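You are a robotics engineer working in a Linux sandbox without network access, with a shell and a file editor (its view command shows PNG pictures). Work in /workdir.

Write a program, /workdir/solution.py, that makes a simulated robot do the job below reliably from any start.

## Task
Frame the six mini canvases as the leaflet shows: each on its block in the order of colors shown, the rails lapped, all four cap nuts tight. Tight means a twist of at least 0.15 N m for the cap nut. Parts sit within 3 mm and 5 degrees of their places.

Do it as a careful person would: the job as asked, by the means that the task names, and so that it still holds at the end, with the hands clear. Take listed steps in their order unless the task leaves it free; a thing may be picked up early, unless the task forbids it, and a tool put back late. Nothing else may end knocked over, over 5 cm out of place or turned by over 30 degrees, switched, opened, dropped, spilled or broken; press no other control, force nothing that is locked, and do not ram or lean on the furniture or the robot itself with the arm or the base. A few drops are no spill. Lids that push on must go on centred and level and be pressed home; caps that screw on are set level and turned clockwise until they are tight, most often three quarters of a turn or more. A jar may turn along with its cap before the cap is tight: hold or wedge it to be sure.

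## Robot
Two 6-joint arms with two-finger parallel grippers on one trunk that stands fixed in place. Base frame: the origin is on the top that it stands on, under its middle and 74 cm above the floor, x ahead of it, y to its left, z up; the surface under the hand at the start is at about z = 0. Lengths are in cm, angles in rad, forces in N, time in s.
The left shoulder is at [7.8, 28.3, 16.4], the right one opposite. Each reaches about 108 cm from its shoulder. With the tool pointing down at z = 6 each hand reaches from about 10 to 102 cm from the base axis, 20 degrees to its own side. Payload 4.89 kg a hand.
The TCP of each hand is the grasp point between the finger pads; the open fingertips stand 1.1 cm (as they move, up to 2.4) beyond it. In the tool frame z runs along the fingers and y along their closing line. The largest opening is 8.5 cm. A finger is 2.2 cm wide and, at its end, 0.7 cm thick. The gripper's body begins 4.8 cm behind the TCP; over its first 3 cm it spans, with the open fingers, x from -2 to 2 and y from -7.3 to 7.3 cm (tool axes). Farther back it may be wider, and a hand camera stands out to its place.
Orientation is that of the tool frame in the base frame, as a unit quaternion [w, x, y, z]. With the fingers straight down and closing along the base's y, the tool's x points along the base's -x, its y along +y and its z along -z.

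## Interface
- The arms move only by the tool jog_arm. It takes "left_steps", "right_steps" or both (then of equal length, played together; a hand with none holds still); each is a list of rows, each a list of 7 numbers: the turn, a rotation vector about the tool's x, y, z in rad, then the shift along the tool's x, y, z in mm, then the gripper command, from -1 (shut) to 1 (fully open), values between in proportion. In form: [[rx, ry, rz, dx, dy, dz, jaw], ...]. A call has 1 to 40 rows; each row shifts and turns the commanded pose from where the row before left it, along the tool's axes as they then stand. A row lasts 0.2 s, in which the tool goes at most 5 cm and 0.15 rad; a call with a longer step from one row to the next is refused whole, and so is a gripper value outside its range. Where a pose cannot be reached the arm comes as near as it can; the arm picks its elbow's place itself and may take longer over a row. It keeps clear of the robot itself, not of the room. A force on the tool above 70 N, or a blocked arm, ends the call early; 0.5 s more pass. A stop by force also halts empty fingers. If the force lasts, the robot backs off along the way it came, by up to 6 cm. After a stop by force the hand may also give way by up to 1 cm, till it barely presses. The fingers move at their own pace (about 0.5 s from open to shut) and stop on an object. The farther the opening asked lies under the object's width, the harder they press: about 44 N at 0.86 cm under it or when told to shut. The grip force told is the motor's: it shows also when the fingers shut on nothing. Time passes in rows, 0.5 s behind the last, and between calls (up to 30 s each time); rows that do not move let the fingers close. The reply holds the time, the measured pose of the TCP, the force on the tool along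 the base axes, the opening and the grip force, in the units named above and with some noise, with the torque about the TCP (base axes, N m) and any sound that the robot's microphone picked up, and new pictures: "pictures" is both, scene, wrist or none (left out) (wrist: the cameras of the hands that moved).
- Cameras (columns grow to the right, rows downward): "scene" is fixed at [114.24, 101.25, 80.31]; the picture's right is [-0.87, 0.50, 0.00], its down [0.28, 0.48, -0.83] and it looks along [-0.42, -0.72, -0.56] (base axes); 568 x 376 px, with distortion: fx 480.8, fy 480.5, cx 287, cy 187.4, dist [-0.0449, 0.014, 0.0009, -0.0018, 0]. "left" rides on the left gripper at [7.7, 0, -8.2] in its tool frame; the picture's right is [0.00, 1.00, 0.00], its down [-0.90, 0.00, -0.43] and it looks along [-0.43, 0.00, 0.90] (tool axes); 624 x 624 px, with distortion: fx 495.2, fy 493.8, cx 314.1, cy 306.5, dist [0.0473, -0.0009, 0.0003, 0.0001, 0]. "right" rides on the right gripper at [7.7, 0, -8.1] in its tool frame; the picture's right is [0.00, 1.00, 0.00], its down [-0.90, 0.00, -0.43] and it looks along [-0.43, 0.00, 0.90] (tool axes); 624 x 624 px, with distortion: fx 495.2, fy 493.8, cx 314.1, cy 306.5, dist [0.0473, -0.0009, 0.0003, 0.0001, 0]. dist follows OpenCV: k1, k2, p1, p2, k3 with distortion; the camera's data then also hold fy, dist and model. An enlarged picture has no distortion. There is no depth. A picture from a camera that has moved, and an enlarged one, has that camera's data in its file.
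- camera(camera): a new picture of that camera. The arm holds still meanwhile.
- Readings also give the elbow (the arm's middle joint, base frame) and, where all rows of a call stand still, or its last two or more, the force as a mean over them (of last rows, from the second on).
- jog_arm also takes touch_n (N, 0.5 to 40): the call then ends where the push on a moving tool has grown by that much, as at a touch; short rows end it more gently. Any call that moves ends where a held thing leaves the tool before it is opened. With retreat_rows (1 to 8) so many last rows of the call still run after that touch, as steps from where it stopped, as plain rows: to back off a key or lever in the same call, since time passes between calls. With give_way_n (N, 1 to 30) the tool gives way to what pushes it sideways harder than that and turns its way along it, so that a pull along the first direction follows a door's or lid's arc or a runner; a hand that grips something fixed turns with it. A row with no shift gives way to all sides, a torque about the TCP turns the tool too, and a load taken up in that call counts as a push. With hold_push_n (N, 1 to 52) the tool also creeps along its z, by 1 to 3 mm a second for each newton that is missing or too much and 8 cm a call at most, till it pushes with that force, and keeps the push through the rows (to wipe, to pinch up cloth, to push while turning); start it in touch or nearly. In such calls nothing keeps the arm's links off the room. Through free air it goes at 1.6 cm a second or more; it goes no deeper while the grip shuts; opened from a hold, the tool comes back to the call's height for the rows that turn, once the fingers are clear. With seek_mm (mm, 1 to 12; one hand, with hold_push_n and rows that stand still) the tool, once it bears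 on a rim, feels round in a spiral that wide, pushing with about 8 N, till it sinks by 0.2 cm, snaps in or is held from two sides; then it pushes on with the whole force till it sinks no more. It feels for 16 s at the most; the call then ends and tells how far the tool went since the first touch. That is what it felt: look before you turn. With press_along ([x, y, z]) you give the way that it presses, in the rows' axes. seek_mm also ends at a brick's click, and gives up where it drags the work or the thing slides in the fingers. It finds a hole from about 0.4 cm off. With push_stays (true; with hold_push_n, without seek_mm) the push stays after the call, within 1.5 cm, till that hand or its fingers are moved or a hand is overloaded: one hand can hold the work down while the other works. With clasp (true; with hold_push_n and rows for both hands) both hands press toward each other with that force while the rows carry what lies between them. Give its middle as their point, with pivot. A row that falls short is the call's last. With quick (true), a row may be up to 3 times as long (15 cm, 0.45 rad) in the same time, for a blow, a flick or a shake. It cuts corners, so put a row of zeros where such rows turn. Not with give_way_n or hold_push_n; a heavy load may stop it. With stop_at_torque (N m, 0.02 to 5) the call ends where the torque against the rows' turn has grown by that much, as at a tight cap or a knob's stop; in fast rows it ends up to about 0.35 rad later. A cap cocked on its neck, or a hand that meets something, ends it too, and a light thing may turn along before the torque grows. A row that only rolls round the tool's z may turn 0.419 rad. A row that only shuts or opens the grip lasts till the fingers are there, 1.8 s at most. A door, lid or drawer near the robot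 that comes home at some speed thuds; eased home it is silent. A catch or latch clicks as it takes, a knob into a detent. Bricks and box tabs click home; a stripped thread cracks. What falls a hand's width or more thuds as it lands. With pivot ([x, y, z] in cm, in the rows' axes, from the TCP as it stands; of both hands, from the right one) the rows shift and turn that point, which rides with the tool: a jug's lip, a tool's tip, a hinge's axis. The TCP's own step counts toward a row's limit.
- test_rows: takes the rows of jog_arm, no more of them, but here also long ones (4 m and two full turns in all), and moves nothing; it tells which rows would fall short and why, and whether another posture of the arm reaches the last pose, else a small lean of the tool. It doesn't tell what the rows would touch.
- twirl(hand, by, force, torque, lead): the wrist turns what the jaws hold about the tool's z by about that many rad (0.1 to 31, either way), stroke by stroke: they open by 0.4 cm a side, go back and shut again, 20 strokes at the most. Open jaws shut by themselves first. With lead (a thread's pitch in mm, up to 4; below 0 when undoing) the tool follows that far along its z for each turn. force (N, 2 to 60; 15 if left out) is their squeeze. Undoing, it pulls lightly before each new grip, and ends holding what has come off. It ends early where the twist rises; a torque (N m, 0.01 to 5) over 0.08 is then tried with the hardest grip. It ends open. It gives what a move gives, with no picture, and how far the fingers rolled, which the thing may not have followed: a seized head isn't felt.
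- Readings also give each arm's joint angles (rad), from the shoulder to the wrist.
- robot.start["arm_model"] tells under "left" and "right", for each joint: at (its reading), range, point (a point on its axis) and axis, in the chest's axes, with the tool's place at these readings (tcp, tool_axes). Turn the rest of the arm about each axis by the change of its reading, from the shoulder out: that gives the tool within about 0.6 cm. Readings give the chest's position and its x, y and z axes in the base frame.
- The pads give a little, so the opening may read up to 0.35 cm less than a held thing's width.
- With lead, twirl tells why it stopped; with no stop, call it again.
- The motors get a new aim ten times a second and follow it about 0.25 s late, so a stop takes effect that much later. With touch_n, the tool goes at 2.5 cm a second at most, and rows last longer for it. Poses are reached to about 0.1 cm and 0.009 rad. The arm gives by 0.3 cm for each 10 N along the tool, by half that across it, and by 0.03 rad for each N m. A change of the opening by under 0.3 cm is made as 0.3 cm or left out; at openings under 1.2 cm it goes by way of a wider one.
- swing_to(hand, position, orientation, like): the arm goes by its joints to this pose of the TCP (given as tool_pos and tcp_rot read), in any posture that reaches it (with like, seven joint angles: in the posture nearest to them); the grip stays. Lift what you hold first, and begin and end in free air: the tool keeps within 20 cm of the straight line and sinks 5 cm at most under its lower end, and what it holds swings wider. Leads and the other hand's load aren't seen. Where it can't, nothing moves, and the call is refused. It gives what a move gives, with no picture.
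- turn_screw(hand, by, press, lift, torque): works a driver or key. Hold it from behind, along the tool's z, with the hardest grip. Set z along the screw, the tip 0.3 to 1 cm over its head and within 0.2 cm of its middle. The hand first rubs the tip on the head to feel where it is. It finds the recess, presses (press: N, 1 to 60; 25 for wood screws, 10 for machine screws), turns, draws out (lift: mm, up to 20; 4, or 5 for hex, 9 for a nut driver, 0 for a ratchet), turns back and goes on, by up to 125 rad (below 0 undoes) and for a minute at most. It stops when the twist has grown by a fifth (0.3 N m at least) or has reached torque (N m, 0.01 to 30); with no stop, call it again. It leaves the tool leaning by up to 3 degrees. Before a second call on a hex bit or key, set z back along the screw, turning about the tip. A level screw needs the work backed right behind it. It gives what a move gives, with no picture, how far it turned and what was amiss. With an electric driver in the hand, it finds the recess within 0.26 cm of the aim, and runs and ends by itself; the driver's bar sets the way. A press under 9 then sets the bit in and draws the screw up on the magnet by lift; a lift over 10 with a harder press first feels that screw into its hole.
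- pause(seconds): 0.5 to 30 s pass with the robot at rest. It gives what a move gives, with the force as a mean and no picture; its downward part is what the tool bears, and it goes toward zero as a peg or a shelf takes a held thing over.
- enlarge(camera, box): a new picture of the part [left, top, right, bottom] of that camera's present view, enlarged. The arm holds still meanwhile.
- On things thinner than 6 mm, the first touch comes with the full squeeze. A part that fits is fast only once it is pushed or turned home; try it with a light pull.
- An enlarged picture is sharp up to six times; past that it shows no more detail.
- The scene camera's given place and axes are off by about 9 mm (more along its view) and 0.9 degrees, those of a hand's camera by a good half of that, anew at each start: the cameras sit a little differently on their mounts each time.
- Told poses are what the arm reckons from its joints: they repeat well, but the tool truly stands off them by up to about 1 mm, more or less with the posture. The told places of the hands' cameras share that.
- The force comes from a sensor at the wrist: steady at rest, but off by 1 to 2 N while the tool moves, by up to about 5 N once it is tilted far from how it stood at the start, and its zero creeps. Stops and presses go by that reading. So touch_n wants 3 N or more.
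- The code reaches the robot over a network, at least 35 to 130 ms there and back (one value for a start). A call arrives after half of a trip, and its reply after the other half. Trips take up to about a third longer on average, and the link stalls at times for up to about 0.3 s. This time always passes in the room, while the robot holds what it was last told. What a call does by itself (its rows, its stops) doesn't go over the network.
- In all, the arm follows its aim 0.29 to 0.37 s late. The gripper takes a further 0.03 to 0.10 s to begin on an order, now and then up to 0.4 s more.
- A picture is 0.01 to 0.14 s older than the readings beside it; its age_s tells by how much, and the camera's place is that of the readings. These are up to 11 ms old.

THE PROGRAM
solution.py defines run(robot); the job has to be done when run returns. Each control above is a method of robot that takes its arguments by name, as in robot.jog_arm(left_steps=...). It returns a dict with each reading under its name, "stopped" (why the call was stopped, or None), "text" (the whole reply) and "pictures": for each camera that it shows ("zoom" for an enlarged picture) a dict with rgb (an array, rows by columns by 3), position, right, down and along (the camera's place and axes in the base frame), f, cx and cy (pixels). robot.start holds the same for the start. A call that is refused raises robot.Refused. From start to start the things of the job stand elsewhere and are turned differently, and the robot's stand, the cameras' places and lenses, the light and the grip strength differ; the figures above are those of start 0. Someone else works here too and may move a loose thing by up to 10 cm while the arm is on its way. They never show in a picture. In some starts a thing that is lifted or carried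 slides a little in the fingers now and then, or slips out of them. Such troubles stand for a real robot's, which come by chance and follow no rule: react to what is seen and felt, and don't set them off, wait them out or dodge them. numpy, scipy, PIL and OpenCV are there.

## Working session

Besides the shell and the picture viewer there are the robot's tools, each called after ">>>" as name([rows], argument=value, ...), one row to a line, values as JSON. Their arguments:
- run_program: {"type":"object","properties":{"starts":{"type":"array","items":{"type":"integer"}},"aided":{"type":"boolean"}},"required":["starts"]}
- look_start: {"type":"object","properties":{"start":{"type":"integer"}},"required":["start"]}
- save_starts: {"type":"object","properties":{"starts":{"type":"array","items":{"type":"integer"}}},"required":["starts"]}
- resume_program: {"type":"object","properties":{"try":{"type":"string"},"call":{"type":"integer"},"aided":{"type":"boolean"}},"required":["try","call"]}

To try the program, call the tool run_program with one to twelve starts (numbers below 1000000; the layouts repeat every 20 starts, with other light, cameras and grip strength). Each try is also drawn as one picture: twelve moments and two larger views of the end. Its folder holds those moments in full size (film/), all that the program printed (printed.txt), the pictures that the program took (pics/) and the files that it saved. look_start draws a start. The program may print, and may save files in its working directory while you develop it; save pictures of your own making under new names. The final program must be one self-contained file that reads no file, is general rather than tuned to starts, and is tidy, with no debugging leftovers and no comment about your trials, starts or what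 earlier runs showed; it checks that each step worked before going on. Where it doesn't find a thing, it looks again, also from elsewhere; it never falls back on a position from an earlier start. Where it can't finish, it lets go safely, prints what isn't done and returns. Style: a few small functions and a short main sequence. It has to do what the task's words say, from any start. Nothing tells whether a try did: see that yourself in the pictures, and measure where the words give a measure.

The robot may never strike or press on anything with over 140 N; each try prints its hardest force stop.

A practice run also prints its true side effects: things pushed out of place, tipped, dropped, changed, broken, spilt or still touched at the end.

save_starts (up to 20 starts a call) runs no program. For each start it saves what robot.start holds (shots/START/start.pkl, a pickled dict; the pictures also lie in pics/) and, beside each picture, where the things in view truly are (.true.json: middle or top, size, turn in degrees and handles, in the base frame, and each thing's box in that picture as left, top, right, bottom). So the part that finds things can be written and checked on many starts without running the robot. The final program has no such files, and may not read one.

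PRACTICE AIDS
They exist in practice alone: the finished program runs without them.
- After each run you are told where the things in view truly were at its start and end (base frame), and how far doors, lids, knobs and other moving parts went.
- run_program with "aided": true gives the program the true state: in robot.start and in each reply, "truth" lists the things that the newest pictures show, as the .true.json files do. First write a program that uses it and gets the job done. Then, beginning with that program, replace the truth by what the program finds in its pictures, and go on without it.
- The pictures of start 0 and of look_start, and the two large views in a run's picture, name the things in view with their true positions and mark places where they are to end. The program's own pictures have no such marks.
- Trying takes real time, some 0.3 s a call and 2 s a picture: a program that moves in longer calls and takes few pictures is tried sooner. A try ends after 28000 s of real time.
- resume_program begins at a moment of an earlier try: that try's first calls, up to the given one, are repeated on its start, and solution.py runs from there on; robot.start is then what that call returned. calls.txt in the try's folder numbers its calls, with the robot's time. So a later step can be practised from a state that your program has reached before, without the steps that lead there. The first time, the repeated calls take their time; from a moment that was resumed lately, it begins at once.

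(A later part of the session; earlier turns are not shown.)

```bash
cd /workdir && ls && wc -l src/*.py && cat dev/full.sh dev/build.sh && cat src/a_geometry.py src/b_vision.py
```

```text
dev
pics
runs
shots
solution.py
src
start0
  276 src/a_geometry.py
  194 src/b_vision.py
  196 src/c_find.py
  141 src/d_arm.py
  148 src/e_plan.py
  194 src/f_bench.py
  282 src/g_work.py
   14 src/z_main.py
 1445 total
#!/bin/bash
cd /workdir && cat src/[a-z]_*.py dev/devlib.py dev/full.py "$@" > solution.py && python3 -c "import ast;ast.parse(open('/workdir/solution.py').read())" && wc -l solution.py
#!/bin/bash
# usage: build.sh [dev files...]  -> solution.py = src/[a-y]_*.py + dev files (or src/z_*.py)
cd /workdir
if [ $# -eq 0 ]; then cat src/[a-z]_*.py > solution.py; else cat src/[a-y]_*.py dev/devlib.py "$@" > solution.py; fi
python3 -c "import ast;ast.parse(open('/workdir/solution.py').read())" && wc -l solution.py
"""Assemble the floater frame: six canvases, four lapped rails and four cap nuts.

Lengths are in cm, angles in rad. A pose is a 4 x 4 matrix in the base frame.
"""
from dataclasses import dataclass, replace
from itertools import product

import cv2
import numpy as np
from scipy import ndimage
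from scipy.optimize import least_squares, linear_sum_assignment
from scipy.spatial.transform import Rotation

PI = np.pi
inv = np.linalg.inv


# ---------------------------------------------------------------- geometry

def shift(x=0.0, y=0.0, z=0.0):
    T = np.eye(4)
    T[:3, 3] = x, y, z
    return T


def turn(x=0.0, y=0.0, z=0.0):
    T = np.eye(4)
    T[:3, :3] = Rotation.from_rotvec([x, y, z]).as_matrix()
    return T


def flat(x, y, z, yaw=0.0):
    return shift(x, y, z) @ turn(z=yaw)


DOWN = turn(y=PI)
CORNERS = np.array(list(product((-1, 1), repeat=3)))


def carry(T, points):
    return np.asarray(points, float) @ T[:3, :3].T + T[:3, 3]


def rotvec(T):
    return Rotation.from_matrix(T[..., :3, :3]).as_rotvec()


def unit(vectors):
    return vectors / (np.linalg.norm(vectors, axis=-1, keepdims=True) + 1e-12)


def heading(T):
    return np.arctan2(T[1, 0], T[0, 0])


def lean(T):
    """The angle between a pose's z axis and the vertical."""
    return np.arccos(np.clip(T[2, 2], -1, 1))


def gap(A, B):
    return np.linalg.norm(A[:3, 3] - B[:3, 3])


def swing(A, B):
    return np.linalg.norm(rotvec(inv(A) @ B))


def nudged(T, step, axes=np.eye(3)):
    """T shifted by step[:3] and turned about its origin by step[3:], both along these axes."""
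    out = turn(*axes @ step[3:]) @ T
    out[:3, 3] = T[:3, 3] + axes @ step[:3]
    return out


def rectangle(length, width, z, x=0.0, y=0.0):
    return np.array([[-1, -1, 0], [1, -1, 0], [1, 1, 0], [-1, 1, 0]]) * [length / 2, width / 2, 0] + [x, y, z]


def circle(radius, z, x=0.0, y=0.0, corners=20):
    angle = np.arange(corners) * 2 * PI / corners
    return np.c_[x + radius * np.cos(angle), y + radius * np.sin(angle), np.full(corners, z)]


def distance_to_boxes(points, boxes):
    """Signed distance of each point to the nearest of the boxes, given as (pose, half sizes)."""
    poses, halves = np.array([b[0] for b in boxes]), np.array([b[1] for b in boxes])
    out = np.abs((points[None] - poses[:, None, :3, 3]) @ poses[:, :3, :3]) - halves[:, None]
    return (np.linalg.norm(np.maximum(out, 0), axis=2) + np.minimum(out.max(2), 0)).min(0)


def corners_of(boxes):
    return np.concatenate([carry(pose, CORNERS * half) for pose, half in boxes])


def hidden(points, eye, boxes):
    """Whether one of the boxes lies between each point and the eye."""
    out = np.zeros(len(points), bool)
    for pose, half in boxes:
        back = inv(pose)
        start = carry(back, points)
        way = carry(back, eye) - start + 1e-9
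        a, b = (-np.array(half) - start) / way, (half - start) / way
        out |= np.maximum(np.minimum(a, b).max(1), 0) < np.minimum(np.maximum(a, b).min(1), 1)
    return out


# ---------------------------------------------------------------- the kit's shapes

def edges_of(*rings):
    """Edges (start, end, the two faces' normals) of the solid that these stacked polygons span."""
    rings = np.array(rings, float)
    ahead = np.roll(rings, -1, 1)
    sides = np.cross(ahead[:-1] - rings[:-1], rings[1:] - rings[:-1])
    cap = np.cross(rings[0], ahead[0]).sum(0) * np.ones_like(rings[:1])
    faces = np.concatenate([-cap, sides, cap])
    faces /= np.linalg.norm(faces, axis=2, keepdims=True)
    around = np.stack([rings, ahead, faces[:-1], faces[1:]], 2)
    along = np.stack([rings[:-1], rings[1:], faces[1:-1], np.roll(faces[1:-1], 1, 1)], 2)
    return np.concatenate([around.reshape(-1, 4, 3), along.reshape(-1, 4, 3)])


def marking(ring, facing):
    """The edges of a hole or a line drawn on a face that looks up (1) or down (-1)."""
    normal = np.tile([0.0, 0.0, facing], (len(ring), 1))
    return np.stack([ring, np.roll(ring, -1, 0), normal, normal], 1)


class Shape:
    """Points along a solid's edges, for finding it in pictures, and boxes that fill it."""

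    def __init__(self, edges, boxes, size, rounding=0.0):
        self.edges = edges = np.concatenate(edges)
        lengths = np.linalg.norm(edges[:, 1] - edges[:, 0], axis=1)
        counts = np.maximum(1, np.round(5 * np.sqrt(lengths) - 1)).astype(int)
        share = np.concatenate([(np.arange(n) + 0.5) / n for n in counts])[:, None]
        start, end, self.face_a, self.face_b = np.repeat(edges, counts, 0).transpose(1, 0, 2)
        self.points = start + share * (end - start)
        self.tangents = (end - start) / np.repeat(lengths, counts)[:, None]
        bend = (self.face_a * self.face_b).sum(1)
        self.crease = (bend < 0.85) | (bend > 0.9999)
        self.rounding = rounding
        self.cores = self.points - rounding * (self.face_a + self.face_b) / (1 + bend)[:, None]
        self.boxes = [(shift(*middle), np.array(sides) / 2) for middle, sides in boxes]
        self.size = np.array(size)

    def boxes_at(self, pose, grown=0.0):
        return [(pose @ T, half + grown) for T, half in self.boxes]


PLATE_TOP, BLOCK_TOP, STUD_TOP, TRAY_TOP = 1.4, 2.85, 4.3, 0.9
CANVAS_SEAT = 2.57
STUD_X, STUD_Y = 12.6, 10.2
BLOCKS = [(x, y) for y in (4.2, -4.2) for x in (-7.0, 0.0, 7.0)]
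STUDS = list(product((-STUD_X, STUD_X), (-STUD_Y, STUD_Y)))
RAIL_WIDTH, RAIL_HEIGHT, HOLE_RADIUS = 2.2, 2.0, 0.38


def stud_edges(x, y, foot):
    return edges_of(*(circle(r, z, x, y, 12) for r, z in ((0.3, foot), (0.3, 4.1), (0.2, STUD_TOP))))


def backboard_shape():
    edges = [edges_of(rectangle(27.4, 22.6, 0), rectangle(27.4, 22.6, PLATE_TOP))]
    boxes = [((0, 0, PLATE_TOP / 2), (27.4, 22.6, PLATE_TOP))]
    for x, y in BLOCKS:
        edges.append(edges_of(rectangle(2.85, 4.85, PLATE_TOP, x, y), rectangle(2.85, 4.85, 2.57, x, y),
                              rectangle(2.46, 4.46, BLOCK_TOP, x, y)))
        boxes.append(((x, y, 2.0), (2.7, 4.7, 1.4)))
    for x, y in STUDS:
        edges.append(stud_edges(x, y, PLATE_TOP))
        boxes.append(((x, y, STUD_TOP / 2), (0.45, 0.45, STUD_TOP)))
    return Shape(edges, boxes, (27.4, 22.6, STUD_TOP), 0.08)


def canvas_shape():
    """Its long side lies along x."""
    edges = [edges_of(rectangle(7, 5, -0.6), rectangle(7, 5, 0.6)), marking(rectangle(5, 3, -0.6), -1),
             marking(rectangle(6, 4, -0.6), -1)]
    return Shape(edges, [((0, 0, 0), (7, 5, 1.2))], (7, 5, 1.2), 0.15)


def rail_shape(hole_x, lap_side):
    """A rail along x whose laps are its lower (-1) or upper (1) half."""
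    end, step, h = hole_x + RAIL_WIDTH / 2, hole_x - RAIL_WIDTH / 2, lap_side * RAIL_HEIGHT / 2
    outline = np.array([(-end, h), (end, h), (end, 0), (step, 0), (step, -h), (-step, -h), (-step, 0), (-end, 0)])
    rings = [np.insert(outline[::lap_side], 1, y, axis=1) for y in (-1.088, 1.088)]
    edges = [edges_of(*rings)]
    for x in (-hole_x, hole_x):
        edges += [marking(circle(HOLE_RADIUS, z, x), facing) for z, facing in ((h, lap_side), (0, -lap_side))]
    edges.append(marking(rectangle(2 * step, 2.176, h), lap_side)[1::2])
    boxes = [((0, 0, 0), (2 * step, RAIL_WIDTH, RAIL_HEIGHT)), ((0, 0, h / 2), (2 * end, RAIL_WIDTH, abs(h)))]
    return Shape(edges, boxes, (2 * end, RAIL_WIDTH, RAIL_HEIGHT), 0.1)


def nut_shape():
    """Its thread opens downward."""
    rings = [circle(r, z) for r, z in ((0.985, -0.7), (1.06, -0.62), (1.06, 0.62), (0.985, 0.7))]
    return Shape([edges_of(*rings), marking(circle(0.35, -0.7), -1)], [((0, 0, 0), (1.5, 1.5, 1.4))], (2.1, 2.1, 1.4))


BACKBOARD, CANVAS, NUT = backboard_shape(), canvas_shape(), nut_shape()
STUD = Shape([stud_edges(0, 0, 3.4)] * 4, [((0, 0, STUD_TOP / 2), (0.45, 0.45, STUD_TOP))], (0.6, 0.6, STUD_TOP))
LONG_RAIL, SHORT_RAIL = RAILS = rail_shape(STUD_X, -1), rail_shape(STUD_Y, 1)
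NAMES = {CANVAS: "canvas", LONG_RAIL: "long rail", SHORT_RAIL: "short rail", NUT: "cap nut"}

# The leaflet's frame lies in the middle of its sheet, with x to the reader's right and y up the page.
LEAFLET_WIDTH, LEAFLET_HEIGHT, LEAFLET_SLOPE = 42.0, 30.2, np.radians(60)
LEAFLET_ON_FOOT = shift(y=-9.85) @ turn(x=LEAFLET_SLOPE) @ shift(y=0.4 + LEAFLET_HEIGHT / 2)
PLAN_ON_LEAFLET, PLAN_SCALE = shift(15.2, -8.5), 0.332
LEAFLET = Shape([marking(rectangle(LEAFLET_WIDTH, LEAFLET_HEIGHT, 0), 1)],
                [((0, 0, -0.2), (LEAFLET_WIDTH, LEAFLET_HEIGHT, 0.3))], (LEAFLET_WIDTH, LEAFLET_HEIGHT, 0.3))


@dataclass(eq=False)
class Thing:
    name: str
    shape: Shape
    pose: np.ndarray
    score: float = 0.0
    colour: np.ndarray = None

    def boxes(self, grown=0.0):
        return self.shape.boxes_at(self.pose, grown)

    def points(self):
        return carry(self.pose, self.shape.points)

    def at(self, pose, score=None):
        return replace(self, pose=pose, score=self.score if score is None else score)


def riding(pose, things):
    """Things that are given in the frame of this pose, in the base frame."""
    return [thing.at(pose @ thing.pose) for thing in things]


def boxes_of(things, grown=0.0):
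    return [box for thing in things for box in thing.boxes(grown)]


def frame_shape(seated):
    """The backboard and the parts that are seated on it, as one shape."""
    edges = [np.concatenate([carry(part.pose, part.shape.edges[:, :2]), part.shape.edges[:, 2:] @ part.pose[:3, :3].T], 1) for part in seated]
    shape = Shape([BACKBOARD.edges, *edges], [], BACKBOARD.size, 0.1)
    shape.boxes = [*BACKBOARD.boxes, *boxes_of(seated)]
    return shape


# ---------------------------------------------------------------- the gripper's shape

CAMERA_IN_TOOL = shift(7.7, 0, -8.2) @ turn(y=-0.446) @ turn(z=PI / 2)
FULL_OPENING = 8.5


def tip_reach(opening):
    """How far the fingertips stand beyond the TCP; the fingers swing on 5.75 cm links."""
    return np.sqrt(5.75 ** 2 - (opening / 2 - 0.55) ** 2) - 3.3


def finger_boxes(opening):
    tip, boxes = tip_reach(opening), []
    for side in (-1, 1):
        for thick, wide, start, end in ((0.75, 2.2, 0, 4), (1.25, 2.0, 0.7, 4), (1.9, 2.7, 3, 6), (3.6, 4, 4.2, 9)):
            boxes.append((shift(0, side * (opening + thick) / 2, tip - (start + end) / 2),
                          np.array([wide, thick, end - start]) / 2))
    return boxes


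def gripper_boxes(opening):
    """The fingers, the body and the camera."""
    return [*finger_boxes(opening), (shift(0, 0, -12), np.array([3.8, 4.5, 4.2])), (shift(7, 0, -9.5), np.array([3.2, 2.5, 2.5]))]


def placed(pose, boxes):
    return [(pose @ T, half) for T, half in boxes]


# ---------------------------------------------------------------- pictures

class Camera:
    """What is learnt about a camera: how it sits off its told place, and its colour cast."""

    def __init__(self):
        self.offset = np.eye(4)
        self.cast = np.zeros(2)


class View:
    """A picture, with the pose of the camera and the fingers that stand in it."""

    def __init__(self, picture, camera, tool=None, opening=FULL_OPENING):
        self.camera, self.tool = camera, tool
        self.image = cv2.GaussianBlur(picture["rgb"].astype(np.float32), (0, 0), 0.7)
        self.told = shift(*picture["position"])
        self.told[:3, :3] = Rotation.from_matrix(np.c_[picture["right"], picture["down"], picture["along"]]).as_matrix()
        self.focal = np.array([picture["f"], picture.get("fy", picture["f"])])
        self.centre = np.array([picture["cx"], picture["cy"]])
        self.dist = picture.get("dist", np.zeros(5))
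        self.fingers = [] if tool is None else [(tool @ T, half + 0.1) for T, half in finger_boxes(opening)]

    @property
    def pose(self):
        return self.told @ self.camera.offset

    def project(self, points, pose=None):
        local = carry(inv(self.pose if pose is None else pose), points)
        depth = np.maximum(local[..., 2], 0.1)
        x, y = local[..., 0] / depth, local[..., 1] / depth
        k1, k2, p1, p2, k3 = self.dist
        r2 = np.minimum(x * x + y * y, 2)
        radial = 1 + r2 * (k1 + r2 * (k2 + r2 * k3))
        return np.stack([x * radial + 2 * p1 * x * y + p2 * (r2 + 2 * x * x),
                         y * radial + 2 * p2 * x * y + p1 * (r2 + 2 * y * y)], -1) * self.focal + self.centre

    def shows(self, points, boxes=()):
        pixels = self.project(points)
        inside = ((pixels > 4) & (pixels < np.array(self.image.shape[1::-1]) - 5)).all(1)
        inside[inside] = ~hidden(points[inside], self.pose[:3, 3], [*self.fingers, *boxes])
        return inside

    def sample(self, pixels):
        pixels = pixels.astype(np.float32)
        return cv2.remap(self.image, pixels[..., 0], pixels[..., 1], cv2.INTER_LINEAR, borderMode=cv2.BORDER_REPLICATE)

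    def colours(self, points):
        """Warmth (yellow against blue), redness (red against green) and lightness at rows of points."""
        r, g, b = np.moveaxis(np.log(self.sample(self.project(points)) + 10), -1, 0)
        return np.stack([(r + g) / 2 - b - self.camera.cast[0], r - g - self.camera.cast[1], (r + g + b) / 3], -1)


# ---------------------------------------------------------------- fitting a shape to the edges in pictures

PROFILE_STEP = 0.5


def visible_edges(view, shape, pose, boxes):
    """The edge points that the view shows (shape's frame), their normals in the picture, and which are outline."""
    sight = carry(inv(pose), view.pose[:3, 3]) - shape.points
    front_a, front_b = (sight * shape.face_a).sum(1) > 0, (sight * shape.face_b).sum(1) > 0
    outline = front_a != front_b
    keep = outline | (front_a & shape.crease)
    keep[keep] = view.shows(carry(pose, shape.points[keep]), [*shape.boxes_at(pose, -0.08), *boxes])
    facing, rim = unit(shape.face_a + shape.face_b)[keep], unit(np.cross(shape.tangents, sight))[keep]
    rim *= np.where((rim * facing).sum(1, keepdims=True) < 0, -1, 1)
    points = shape.cores[keep] + shape.rounding * np.where(outline[keep, None], rim, facing)
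    pixels = view.project(carry(pose, points))
    along, outward = (view.project(carry(pose, points + 0.01 * way)) - pixels for way in (shape.tangents[keep], rim))
    normals = unit(along[:, ::-1] * [1, -1])
    return points, normals * np.where((normals * outward).sum(1, keepdims=True) < 0, -1, 1), outline[keep]


def edge_evidence(view, pixels, normals, outline, reach):
    """How much the picture looks like an edge (0 to 1) at each step along each normal; mere shading counts less."""
    steps = np.arange(-reach - 8, reach + 8.1, PROFILE_STEP)
    lines = pixels[:, None] + normals[:, None] * steps[:, None]
    across = normals[:, None, ::-1] * [1, -1]
    profile = sum(view.sample(lines + k * across) for k in (-1.3, 0, 1.3)) / 3
    level = ndimage.uniform_filter1d(profile, 13, axis=1) + 20
    slopes = np.gradient(profile, PROFILE_STEP, axis=1) / level
    slope = np.linalg.norm(slopes - 0.5 * slopes.mean(2, keepdims=True), axis=2)
    peak = ndimage.maximum_filter1d(slope, 7, axis=1) + 1e-6
    beyond = np.roll(ndimage.uniform_filter1d(slope, 7, axis=1), -10, axis=1) * outline[:, None]
    evidence = (slope / peak) ** 2 * peak ** 2 / (peak ** 2 + 0.025 ** 2 + 2 * beyond ** 2)
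    return (evidence * np.where(outline, 1.0, 0.6)[:, None])[:, 16:-16]


def edge_problem(shape, pose, views, boxes, spread, axes):
    """For all visible edge points: how each moves along its normal with the pose, and the evidence there."""
    found = []
    for view in views:
        points, normals, outline = visible_edges(view, shape, pose, boxes)
        if len(points):
            pixels = view.project(carry(pose, points))
            moves = [view.project(carry(nudged(pose, 1e-3 * way, axes), points)) - pixels for way in np.eye(6)]
            found.append((view, pixels, normals, outline, (np.array(moves) * normals).sum(2).T * 1e3))
    if not found:
        return np.zeros((0, 6)), np.zeros((0, 1)), np.zeros(0)
    motion = np.concatenate([f[4] for f in found])
    reach = int(np.clip(2.2 * np.percentile(np.linalg.norm(motion * spread, axis=1), 90) + 3, 4, 70))
    evidence = np.concatenate([edge_evidence(*f[:4], reach) for f in found])
    return motion, evidence, np.where(np.concatenate([f[3] for f in found]), 1.0, 0.6)


def search_step(motion, evidence, spread, rng):
    """The change of pose that gathers most evidence, by ever narrower random search."""
    rows, middle = np.arange(len(motion)), evidence.shape[1] // 2
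    mean, scale = np.zeros(6), np.diag(spread)
    for _ in range(6):
        trials = mean + rng.standard_normal((400, 6)) @ scale.T
        blur = 0.25 * np.median(np.linalg.norm(motion @ scale, axis=1)) / PROFILE_STEP
        soft = ndimage.gaussian_filter1d(ndimage.maximum_filter1d(evidence, 2 * int(blur) + 1, axis=1), max(blur / 2, 1.0), axis=1)
        columns = np.clip(np.round(trials @ motion.T / PROFILE_STEP).astype(int) + middle, 0, 2 * middle)
        best = trials[np.argsort(-soft[rows, columns].sum(1))[:30]]
        mean = best[:10].mean(0)
        scale = np.linalg.cholesky(np.cov(best.T) + np.diag(0.03 * spread + 1e-6) ** 2)
    return mean


def polish_step(motion, evidence, spread):
    """The change of pose that lays each edge point on the nearest edge in the picture."""
    steps = (np.arange(evidence.shape[1]) - evidence.shape[1] // 2) * PROFILE_STEP
    change = np.zeros(6)
    for window in np.geomspace(1.5, 0.7, 12):
        pull = evidence * np.exp(-0.5 * ((steps - (motion @ change)[:, None]) / window) ** 2)
        weight = pull.sum(1) + 1e-9
        target = pull @ steps / weight
        change = np.linalg.solve(motion.T * weight @ motion + np.diag(5 / (spread + 1e-6) ** 2),
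                                 motion.T @ (weight * target))
    return change


def descend(thing, views, spread, boxes, axes, rounds, rng):
    """One search for the thing, in rounds that look this share of the spread far; a share of 0 only polishes."""
    pose = thing.pose
    for share in rounds:
        motion, evidence, worth = edge_problem(thing.shape, pose, views, boxes, spread * share, axes)
        if len(motion) < 20:
            return thing.at(pose, 0.0)
        step = search_step(motion, evidence, spread * share, rng) if share else polish_step(motion, evidence, spread)
        pose = nudged(pose, step, axes)
    columns = np.round(motion @ step / PROFILE_STEP).astype(int)[:, None] + evidence.shape[1] // 2 + np.arange(-2, 3)
    confirmed = np.take_along_axis(evidence, np.clip(columns, 0, evidence.shape[1] - 1), 1).max(1).sum() / worth.sum()
    if_uncovered = sum(len(visible_edges(view, thing.shape, pose, [])[0]) for view in views)
    return thing.at(pose, confirmed * len(motion) / max(len(motion), 0.75 * if_uncovered))


def fit(thing, views, spread, others=(), axes=np.eye(3), tries=10):
    """The thing moved to where the views show it, searching about `spread` (x, y, z and three turns) far.

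    Its score is the share of its edges that the pictures confirm, and less if the others cover much of it.
    """
    search = (views, np.array(spread, float), boxes_of(others, 0.05), axes)
    rng = np.random.default_rng(0)
    found = descend(thing, *search, (0.15, 0, 0), rng)
    for attempt in range(tries):
        start = thing.at(nudged(thing.pose, min(attempt, 1) * rng.uniform(-1.2, 1.2, 6) * spread, axes))
        found = best([found, descend(start, *search, (1, 0.35, 0, 0), rng)])
        found = best([found, descend(found, *search, (0.4, 0, 0), rng)])
        if found.score > 0.94 - 0.015 * attempt:
            break
    return found


def best(things):
    return max(things, key=lambda thing: thing.score, default=None)


def calibrate(camera, views, board):
    """Learn the camera's offset and colour cast from views of the bare backboard; gives the board and the misfit."""
    sightings = []
    for view in views:
        seen = fit(board, [view], (0.7, 0.7, 0.5, 0.01, 0.01, 0.03), tries=2)
        if seen.score > 0.5:
            points, normals, _ = visible_edges(view, BACKBOARD, seen.pose, [])
            sightings.append((view, points, normals, view.project(carry(seen.pose, points))))
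    if len(sightings) < max(4, len(views) - 1):
        return board, np.inf

    def misfit(x):
        pose, offset = nudged(board.pose, x[:6]), nudged(np.eye(4), x[6:])
        edges = [((view.project(carry(pose, points), view.told @ offset) - pixels) * normals).sum(1)
                 / np.sqrt(len(points)) / 0.12 for view, points, normals, pixels in sightings]
        return np.concatenate([*edges, [pose[2, 3] / 0.06], pose[2, :2] / 0.002, x[6:9] / 0.5, x[9:] / 0.015])

    result = least_squares(misfit, np.zeros(12), x_scale=[1, 1, 1, 0.03, 0.03, 0.03] * 2)
    pose, camera.offset = nudged(board.pose, result.x[:6]), nudged(np.eye(4), result.x[6:])
    bare = carry(pose, [[(x, y, PLATE_TOP) for x in (-3.5, 3.5) for y in np.linspace(-8, 8, 17)]])
    camera.cast = camera.cast + np.median([view.colours(bare)[0, :, :2] for view in views], axis=(0, 1))
    return Thing("backboard", BACKBOARD, flat(*pose[:2, 3], 0, heading(pose)), 1.0), 0.12 * np.sqrt(2 * result.cost / len(sightings))
```

```bash
cd /workdir && cat src/c_find.py src/d_arm.py
```

```text
# ---------------------------------------------------------------- finding things on the table

SURE, LIKELY = 0.75, 0.65
# How far to search for a part that lies square to the table, and for one that leans.
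SPREADS = {CANVAS: ((0.4, 0.4, 0.4, 0, 0, 0.08), (0.4, 0.4, 0.5, 0.17, 0.15, 0.05)),
           NUT: ((0.4, 0.4, 0.5, 0, 0, 0.3), (0.3, 0.3, 0.3, 0.3, 0.3, 0.1)),
           **dict.fromkeys(RAILS, ((0.7, 0.3, 0.5, 0, 0, 0.015), (0.4, 0.3, 0.5, 0.15, 0.04, 0.01)))}
FACE = np.array([(x, y, 0.5) for x in np.linspace(-0.4, 0.4, 9) for y in np.linspace(-0.4, 0.4, 7)])


class Overhead:
    """The views merged into a map of colours, as seen from above at one height; glare counts for little."""
    CELL, CORNER, CELLS = 0.25, np.array([24.0, -60.0]), (248, 496)

    def __init__(self, views, height):
        grid = np.dstack([np.indices(self.CELLS).transpose(1, 2, 0) * self.CELL + self.CORNER, np.full(self.CELLS, height)])
        self.grid, total, count = grid, np.zeros(grid.shape, np.float32), np.zeros(self.CELLS, np.float32)
        for view in views:
            colours = view.colours(grid)
            weight = view.shows(grid.reshape(-1, 3)).reshape(self.CELLS) * (0.2 + np.linalg.norm(colours[..., :2], axis=2)) ** 3
            total += colours * weight[..., None]
            count += weight
        self.known = count > 0
        self.colours = total / np.maximum(count, 1e-6)[..., None]
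        self.colours[~self.known] = np.median(self.colours[self.known], axis=0)

    def match(self, likeness, patches, yaw_step, apart, count, least):
        """The best places (x, y, yaw) for a pattern of patches (x, y, length, width, weight) on the map."""
        radius = int(max(np.hypot(abs(x) + a / 2, abs(y) + b / 2) for x, y, a, b, _ in patches) / self.CELL) + 1
        cells = np.dstack([*np.indices((2 * radius + 1,) * 2) - radius, np.zeros((2 * radius + 1,) * 2)]) * self.CELL
        yaws, scores = np.arange(0, PI, yaw_step), []
        for yaw in yaws:
            local, kernel = carry(turn(z=-yaw), cells)[..., :2], 0
            for x, y, a, b, weight in patches:
                cover = np.clip((np.array([a, b]) / 2 - np.abs(local - [x, y])) / self.CELL + 0.5, 0, 1).prod(2)
                kernel = kernel + weight * cover / cover.sum()
            scores.append(cv2.filter2D(likeness.astype(np.float32), -1, kernel) * self.known)
        top, which, places = np.max(scores, 0), np.argmax(scores, 0), []
        while len(places) < count and top.max() > least:
            cell = np.unravel_index(top.argmax(), top.shape)
            x, y, yaw = *self.grid[cell][:2], yaws[which[cell]]
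            places.append((x, y, yaw, top.max()))
            top[(np.abs(carry(inv(flat(x, y, 0, yaw)), self.grid)[..., :2]) < apart).all(2)] = 0
        return places


def surround(length, width, band, weight):
    """Patches that frame a rectangle."""
    return [(s * (length + band) / 2, 0, band, width, weight / 4) for s in (-1, 1)] + \
           [(0, s * (width + band) / 2, length, band, weight / 4) for s in (-1, 1)]


def find_backboard(views, seated=(), yaw_before=PI / 2):
    """The backboard, by the dark grid that stays bare between the blocks; of its two like turns, the nearer one."""
    top = Overhead(views, 2.2)
    warmth, redness, light = top.colours.transpose(2, 0, 1)
    table = np.median(top.colours[top.known], axis=0)
    dark = np.clip((table[2] + 0.2 - light) / 0.4, 0, 1) * np.clip(1.5 - np.hypot(warmth, redness) / 0.3, 0, 1)
    patches = [(x, 0, 1.6, 17, 0.2) for x in (-10.5, -3.5, 3.5, 10.5)] + [(0, 0, 22, 1.0, 0.2)]
    patches += [(x, y, 2.6, 4.6, -1 / 6) for x, y in BLOCKS]
    poses = [flat(x, y, 0, yaw + PI * round((yaw_before - yaw) / PI)) for x, y, yaw, _ in top.match(dark, patches, 0.05, (3, 3), 3, 0.1)]
    frame = best(fit(Thing("backboard", frame_shape(seated), pose), views, (0.7, 0.7, 0, 0, 0, 0.03), tries=3) for pose in poses)
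    return frame and replace(frame, shape=BACKBOARD)


def leaflet_at(x, y, yaw):
    """The sheet's pose for a leaflet whose foot has its middle at (x, y); at yaw 0 it faces away from the robot."""
    return flat(x, y, 0, yaw + PI / 2) @ LEAFLET_ON_FOOT


def find_leaflet(views):
    """The leaflet, by its pale sheet against what lies round it."""
    poses = np.array([leaflet_at(*place) for place in product(np.arange(12, 34), np.arange(-20, 22), np.arange(-0.5, 0.51, 0.05))])
    rim = LEAFLET.points[::3]
    contrast = np.zeros(len(poses))
    for view, (margin, sign) in product(views, ((-1.0, 1), (1.0, -1))):
        ring = rim * (1 + 2 * margin / LEAFLET.size)
        warmth, redness, light = view.colours(ring @ poses[:, :3, :3].transpose(0, 2, 1) + poses[:, None, :3, 3]).T
        contrast += sign * (light - 1.5 * np.hypot(warmth, redness)).mean(0)
    return best(fit(Thing("leaflet", LEAFLET, poses[k]), views, (0.8, 0.8, 0, 0, 0, 0.03)) for k in np.argsort(-contrast)[:3])


def read_plan(leaflet, views):
    """The colour that the leaflet's view from above shows for each block."""
    patch = np.array([(x, y, 0) for x in np.linspace(-1.4, 1.4, 5) for y in np.linspace(-2.2, 2.2, 7)])
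    cells = [carry(leaflet.pose @ PLAN_ON_LEAFLET, PLAN_SCALE * (patch + [x, y, 0])) for x, y in BLOCKS]
    return [colour_at(cell, views) for cell in cells]


def colour_at(points, views, boxes=()):
    """The middling warmth, redness and lightness at those of the points that the views show."""
    seen = np.concatenate([view.colours(points[None])[0, view.shows(points, boxes)] for view in views])
    return np.median(seen, axis=0) if len(seen) else np.zeros(3)


def likely_places(top, shape):
    """Where the map's colours suggest a part of this shape; paint and brass lie off the woods' range of colours."""
    warmth, redness, _ = top.colours.transpose(2, 0, 1)
    wood = np.clip(0.92 * warmth + 0.38 * redness, 0, 0.62)
    paint = np.clip(np.hypot(warmth - 0.92 * wood, redness - 0.38 * wood) / 0.25, 0, 1)
    length, width, _ = shape.size
    if shape is CANVAS:
        likeness = np.maximum(paint, np.clip((warmth - 0.38) / 0.2, 0, 1))
        return top.match(likeness, [(0, 0, length, width, 1), *surround(length, width, 1, -0.6)], 0.13, (1, 1), 40, 0.4)
    if shape is NUT:
        likeness = np.clip((warmth - 0.4) / 0.3, 0, 1) * np.clip((0.42 * warmth - redness) / 0.1, 0, 1)
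        return top.match(likeness, [(0, 0, 1.8, 1.8, 1), *surround(2.8, 2.8, 0.8, -0.7)], PI, (1.3, 1.3), 30, 0.2)
    likeness = np.clip((warmth - 0.38) / 0.14, 0, 1) * (1 - 0.7 * paint)
    patches = [(0, 0, length, width, 0.6)]
    for side in (-1, 1):
        patches += [(side * (length / 2 - 1), 0, 2, 1.6, 0.2), (side * (length / 2 + 1.3), 0, 2, 1.6, -0.2), (0, side * 1.7, length, 0.8, -0.15)]
    return top.match(likeness, patches, 0.02, (length / 2, 1.8), 8, 0.35)


def postures(shape):
    """The ways in which a part may lie, the usual one first."""
    if shape is NUT:
        return [turn(), *(turn(z=k * PI / 3) @ turn(y=PI / 2) for k in range(6)), turn(y=PI)]
    return [turn(x=k * PI / 2) for k in range(1 if shape is CANVAS else 4)]


def thread_on_top(nut, views):
    """How much (0 to 1) the face taken for the nut's top shows the dark hole of its underside."""
    middle, ring = (carry(nut.pose, circle(radius, 0.7)) for radius in (0.12, 0.7))
    depths = [colour_at(ring, [view])[2] - colour_at(middle, [view])[2] for view in views
              if unit(view.pose[:3, 3] - middle[0]) @ nut.pose[:3, 2] > 0.3 and view.shows(ring).all()]
    return np.clip(np.mean(depths) / 0.5, 0, 1) if depths else 0.0


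def squared_up(nut):
    """The nut with its y axis level, and standing quite straight if it nearly does."""
    x, y, _ = nut.pose[:3, 2]
    yaw, tilt = (np.arctan2(y, x), lean(nut.pose)) if np.hypot(x, y) > 0.15 else (0, PI * round(lean(nut.pose) / PI))
    return nut.at(flat(*nut.pose[:3, 3], yaw) @ turn(y=tilt))


def locate(part, views, others, tries=4):
    """The part where the views show it, near its present pose; lying square to the table is the likelier case."""
    level, tilted = SPREADS[part.shape]
    axes = turn(z=heading(part.pose))[:3, :3]
    found = fit(part, views, level, others, axes, tries)
    if found.score < 0.9:
        leaning = fit(found, views, tilted, others, axes, tries)
        found = leaning if leaning.score > found.score + 0.045 else found
    if part.shape is NUT:
        return squared_up(found.at(found.pose, found.score - 0.4 * thread_on_top(found, views)))
    return found


def identify(shape, place, views, others):
    """The part of this shape that lies about at this place, in whichever posture fits best."""
    ends = carry(place, [(-shape.size[0] / 2, 0, 0), (shape.size[0] / 2, 0, 0)])
    views = sorted((view for view in views if view.shows(ends).any()), key=lambda view: gap(view.pose, place))[:4]
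    found = []
    for posture in postures(shape):
        found.append(locate(Thing(NAMES[shape], shape, place @ posture), views, others))
        if found[-1].score > 0.88:
            break
    part = best(found)
    part.colour = colour_at(carry(part.pose, FACE * shape.size), views, boxes_of(others))
    return part


def overlaps(shape, pose, things):
    """Whether a part at this pose would stand inside one of the things."""
    inner = np.array(list(product(np.linspace(-1, 1, 15), (-1, 0, 1), (0,)))) * (shape.size / 2 - 0.8)
    return distance_to_boxes(carry(pose, inner), boxes_of(things)).min() < -0.15


def find_parts(views, seats, known):
    """The loose parts that the views show beside the known things, as many as there are seats; one may be in the first."""
    found = [part for part in [identify(seats[0].shape, seats[0].pose, views, known)] if part.score > SURE]

    def fits_in(shape, pose):
        missing = sum(seat.shape is shape for seat in seats) - sum(part.shape is shape for part in found)
        return missing > 0 and not overlaps(shape, pose, [*known, *found])

    def credible(part, least):
        sunk = -distance_to_boxes(part.points(), boxes_of([*known, *found])).min()
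        return part.score > least and sunk < 0.3 and fits_in(part.shape, part.pose)

    for height in (2.2, 4.2):
        top = Overhead(views, height)
        for shapes in (RAILS, (CANVAS,), (NUT,)):
            places, doubtful = [(*place, shape) for shape in shapes for place in likely_places(top, shape)], []
            for x, y, yaw, _, shape in sorted(places, key=lambda place: -place[3]):
                place = flat(x, y, height - 0.6, yaw)
                if fits_in(shape, place) and sum(gap(part.pose, place) < 4 for part in doubtful) < 3:
                    part = identify(shape, place, views, [*known, *found])
                    (found if credible(part, SURE) else doubtful).append(part)
            for part in sorted(doubtful, key=lambda part: -part.score):
                if credible(part, LIKELY):
                    found.append(part)
    return found


# ---------------------------------------------------------------- the arms

class Arm:
    """Where the links of a six-joint arm stand for given poses of its tool."""
    ROLL_LIMIT, LEAST_REACH = 2.95, 20.0

    def __init__(self, model, chest):
        base, shoulder, _, elbow, wrist_1, wrist_2, _ = np.add(model["point"], chest)
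        across, pointing = np.array(model["axis"][1]), np.array(model["tool_axes"][2])
        self.base = base
        self.offsets = (np.array([shoulder, elbow, wrist_1, wrist_2]) - base) @ across
        self.upper, self.fore = np.linalg.norm(np.cross([elbow - shoulder, wrist_1 - elbow], across), axis=1)
        hand = np.add(model["tcp"], chest) - wrist_2
        self.hand, self.link = hand @ pointing, np.linalg.norm(np.cross(hand, pointing))

    def wrist(self, position, pointing):
        """The wrist's centre, the direction of the elbow's axis, and that of the wrist's middle axis."""
        centre = position - self.hand * pointing
        x, y, _ = (centre - self.base).T
        pan = np.arctan2(y, x) - np.arcsin(np.clip(self.offsets[3] / np.hypot(x, y), -1, 1))
        across = np.stack([-np.sin(pan), np.cos(pan), 0 * pan], -1)
        return centre, across, unit(np.cross(pointing, across))

    def roll(self, tools):
        across = self.wrist(tools[..., :3, 3], tools[..., :3, 2])[1]
        return np.arctan2((across * tools[..., :3, 0]).sum(-1), (across * tools[..., :3, 1]).sum(-1))

    def line(self, start, end, step=4.0):
        """Poses from start to end, a row apart, that keep the last joint within its range."""
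        rolls = self.roll(np.array([start, end]))
        sweep = max(swing(start, end), abs(rolls[1] - rolls[0]))
        for count in range(int(max(gap(start, end) / step, sweep / 0.13)) + 1, 200):
            share = np.linspace(0, 1, count + 1)
            poses = start + share[:, None, None] * (end - start)
            pointing = unit(poses[:, :3, 2])
            back = -self.wrist(poses[:, :3, 3], pointing)[2]
            roll = np.interp(share, [0, 1], rolls)[:, None]
            x = np.cos(roll) * back + np.sin(roll) * np.cross(pointing, back)
            poses[:, :3, :3] = np.stack([x, np.cross(pointing, x), pointing], -1)
            if np.linalg.norm(rotvec(inv(poses[:-1]) @ poses[1:]), axis=1).max() < 0.14:
                break
        return poses[1:]

    def clearance(self, tools, boxes):
        """For each tool pose, how far the links stay from the boxes; far below zero where it is out of reach."""
        centre, across, middle = self.wrist(tools[:, :3, 3], tools[:, :3, 2])
        wrist_2 = centre - self.link * middle
        span = wrist_2 - self.offsets[3] * across - self.base
        reach = np.linalg.norm(span, axis=1, keepdims=True)
        along = (self.upper ** 2 - self.fore ** 2 + reach ** 2) / (2 * reach)
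        elbow = (along * span + np.sqrt(np.maximum(self.upper ** 2 - along ** 2, 0)) * np.cross(span, across)) / reach
        shoulder_side, elbow_side, wrist_side, _ = self.base + self.offsets[:, None, None] * across
        palm, camera, knuckle, other_knuckle = (tools[:, :3] @ [[0, 8, 0, 0], [0, 0, 4.5, -4.5], [-11, -9, -6, -6], [1] * 4]).transpose(2, 0, 1)
        links = [(shoulder_side, shoulder_side + elbow, 5.1, 22), (elbow_side + elbow, wrist_side + span, 4.0, 12),
                 (wrist_side + span, wrist_2, 4.2, 4), (wrist_2, centre, 4.2, 4), (centre, palm, 4.2, 4),
                 (camera, camera, 3.0, 1), (knuckle, other_knuckle, 2.2, 3)]
        room = np.full(len(tools), np.inf)
        for start, end, radius, count in links:
            points = np.linspace(start, end, count)
            distance = distance_to_boxes(points.reshape(-1, 3), boxes).reshape(count, -1)
            room = np.minimum(room, distance.min(0) - radius)
        reachable = (reach[:, 0] > self.LEAST_REACH) & (reach[:, 0] < self.upper + self.fore - 2)
        return np.where(reachable & (np.abs(self.roll(tools)) < self.ROLL_LIMIT), room, -99.0)


class Setback(Exception):
    """A step did not go as planned; it may be tried again."""


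class Hand:
    """One arm with its gripper and its camera."""

    def __init__(self, robot, side):
        self.robot, self.side, self.camera = robot, side, Camera()
        self.arm = Arm(robot.start["arm_model"][side], robot.start["chest position"])
        self.sign = np.sign(self.arm.base[1])
        self.asked, self.grip = FULL_OPENING, None
        self.read(robot.start)

    def read(self, reply):
        """Take in a reply's readings; gives why the call was stopped, if it was."""
        self.pose = shift(*reply[f"{self.side}_tool_pos"])
        self.pose[:3, :3] = Rotation.from_quat(np.roll(reply[f"{self.side}_tcp_rot"], -1)).as_matrix()
        self.opening = reply[f"{self.side}_gripper_width"]
        return reply["stopped"]

    def play(self, poses, **options):
        steps = inv([self.pose, *poses[:-1]]) @ poses
        rows = np.c_[rotvec(steps), 10 * steps[:, :3, 3], np.full(len(steps), 2 * self.asked / FULL_OPENING - 1)].tolist()
        for first in range(0, len(rows), 40):
            stopped = self.read(self.robot.jog_arm(**{f"{self.side}_steps": rows[first:first + 40]}, **options))
            if stopped:
                return stopped
        return None

    def glide(self, *targets, step=4.0, **options):
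        """Go through these poses on straight lines, as far as the arm gets; gives why it was stopped, if it was."""
        return self.play(np.concatenate([self.arm.line(a, b, step) for a, b in zip([self.pose, *targets], targets)]), **options)

    def move(self, *targets, step=4.0):
        """Go through these poses in free air, and insist on arriving."""
        stopped = self.glide(*targets, step=step)
        if stopped or gap(self.pose, targets[-1]) > 1.0:
            raise Setback(f"the arm {stopped or 'fell short'}")

    def settle(self, target, points=((0, 0, 0),)):
        """Bring these points of the tool closely to where they are at the target.

        The joints ignore tiny corrections, so each approach starts from a little way off.
        """
        for _ in range(4):
            beside = shift(0.3, 0.3, 0.6) @ target @ turn(0.015, 0.015, 0.03)
            stopped = self.play([*self.arm.line(self.pose, beside), target, target, target])
            if stopped or gap(self.pose, target) > 1.0:
                raise Setback(f"the arm {stopped or 'fell short'}")
            if np.abs(carry(self.pose, points) - carry(target, points))[:, :2].max() < 0.04:
                return

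    def feel(self, target, force=4.0):
        """Go slowly toward a pose; tells whether something was touched on the way."""
        stopped = self.glide(target, step=0.4, touch_n=force)
        if not stopped and gap(self.pose, target) > 1.0:
            raise Setback("the arm fell short")
        return bool(stopped)

    def open_to(self, opening):
        self.asked = np.clip(opening, 0, FULL_OPENING)
        self.play([self.pose])

    def holds_something(self):
        return self.opening > self.asked + 0.35

    def twirl(self, **options):
        stopped = self.read(self.robot.twirl(hand=self.side, **options))
        self.asked = self.opening
        return stopped

    def look(self):
        return View(self.robot.camera(camera=self.side)["pictures"][self.side], self.camera, self.pose, self.opening)
```

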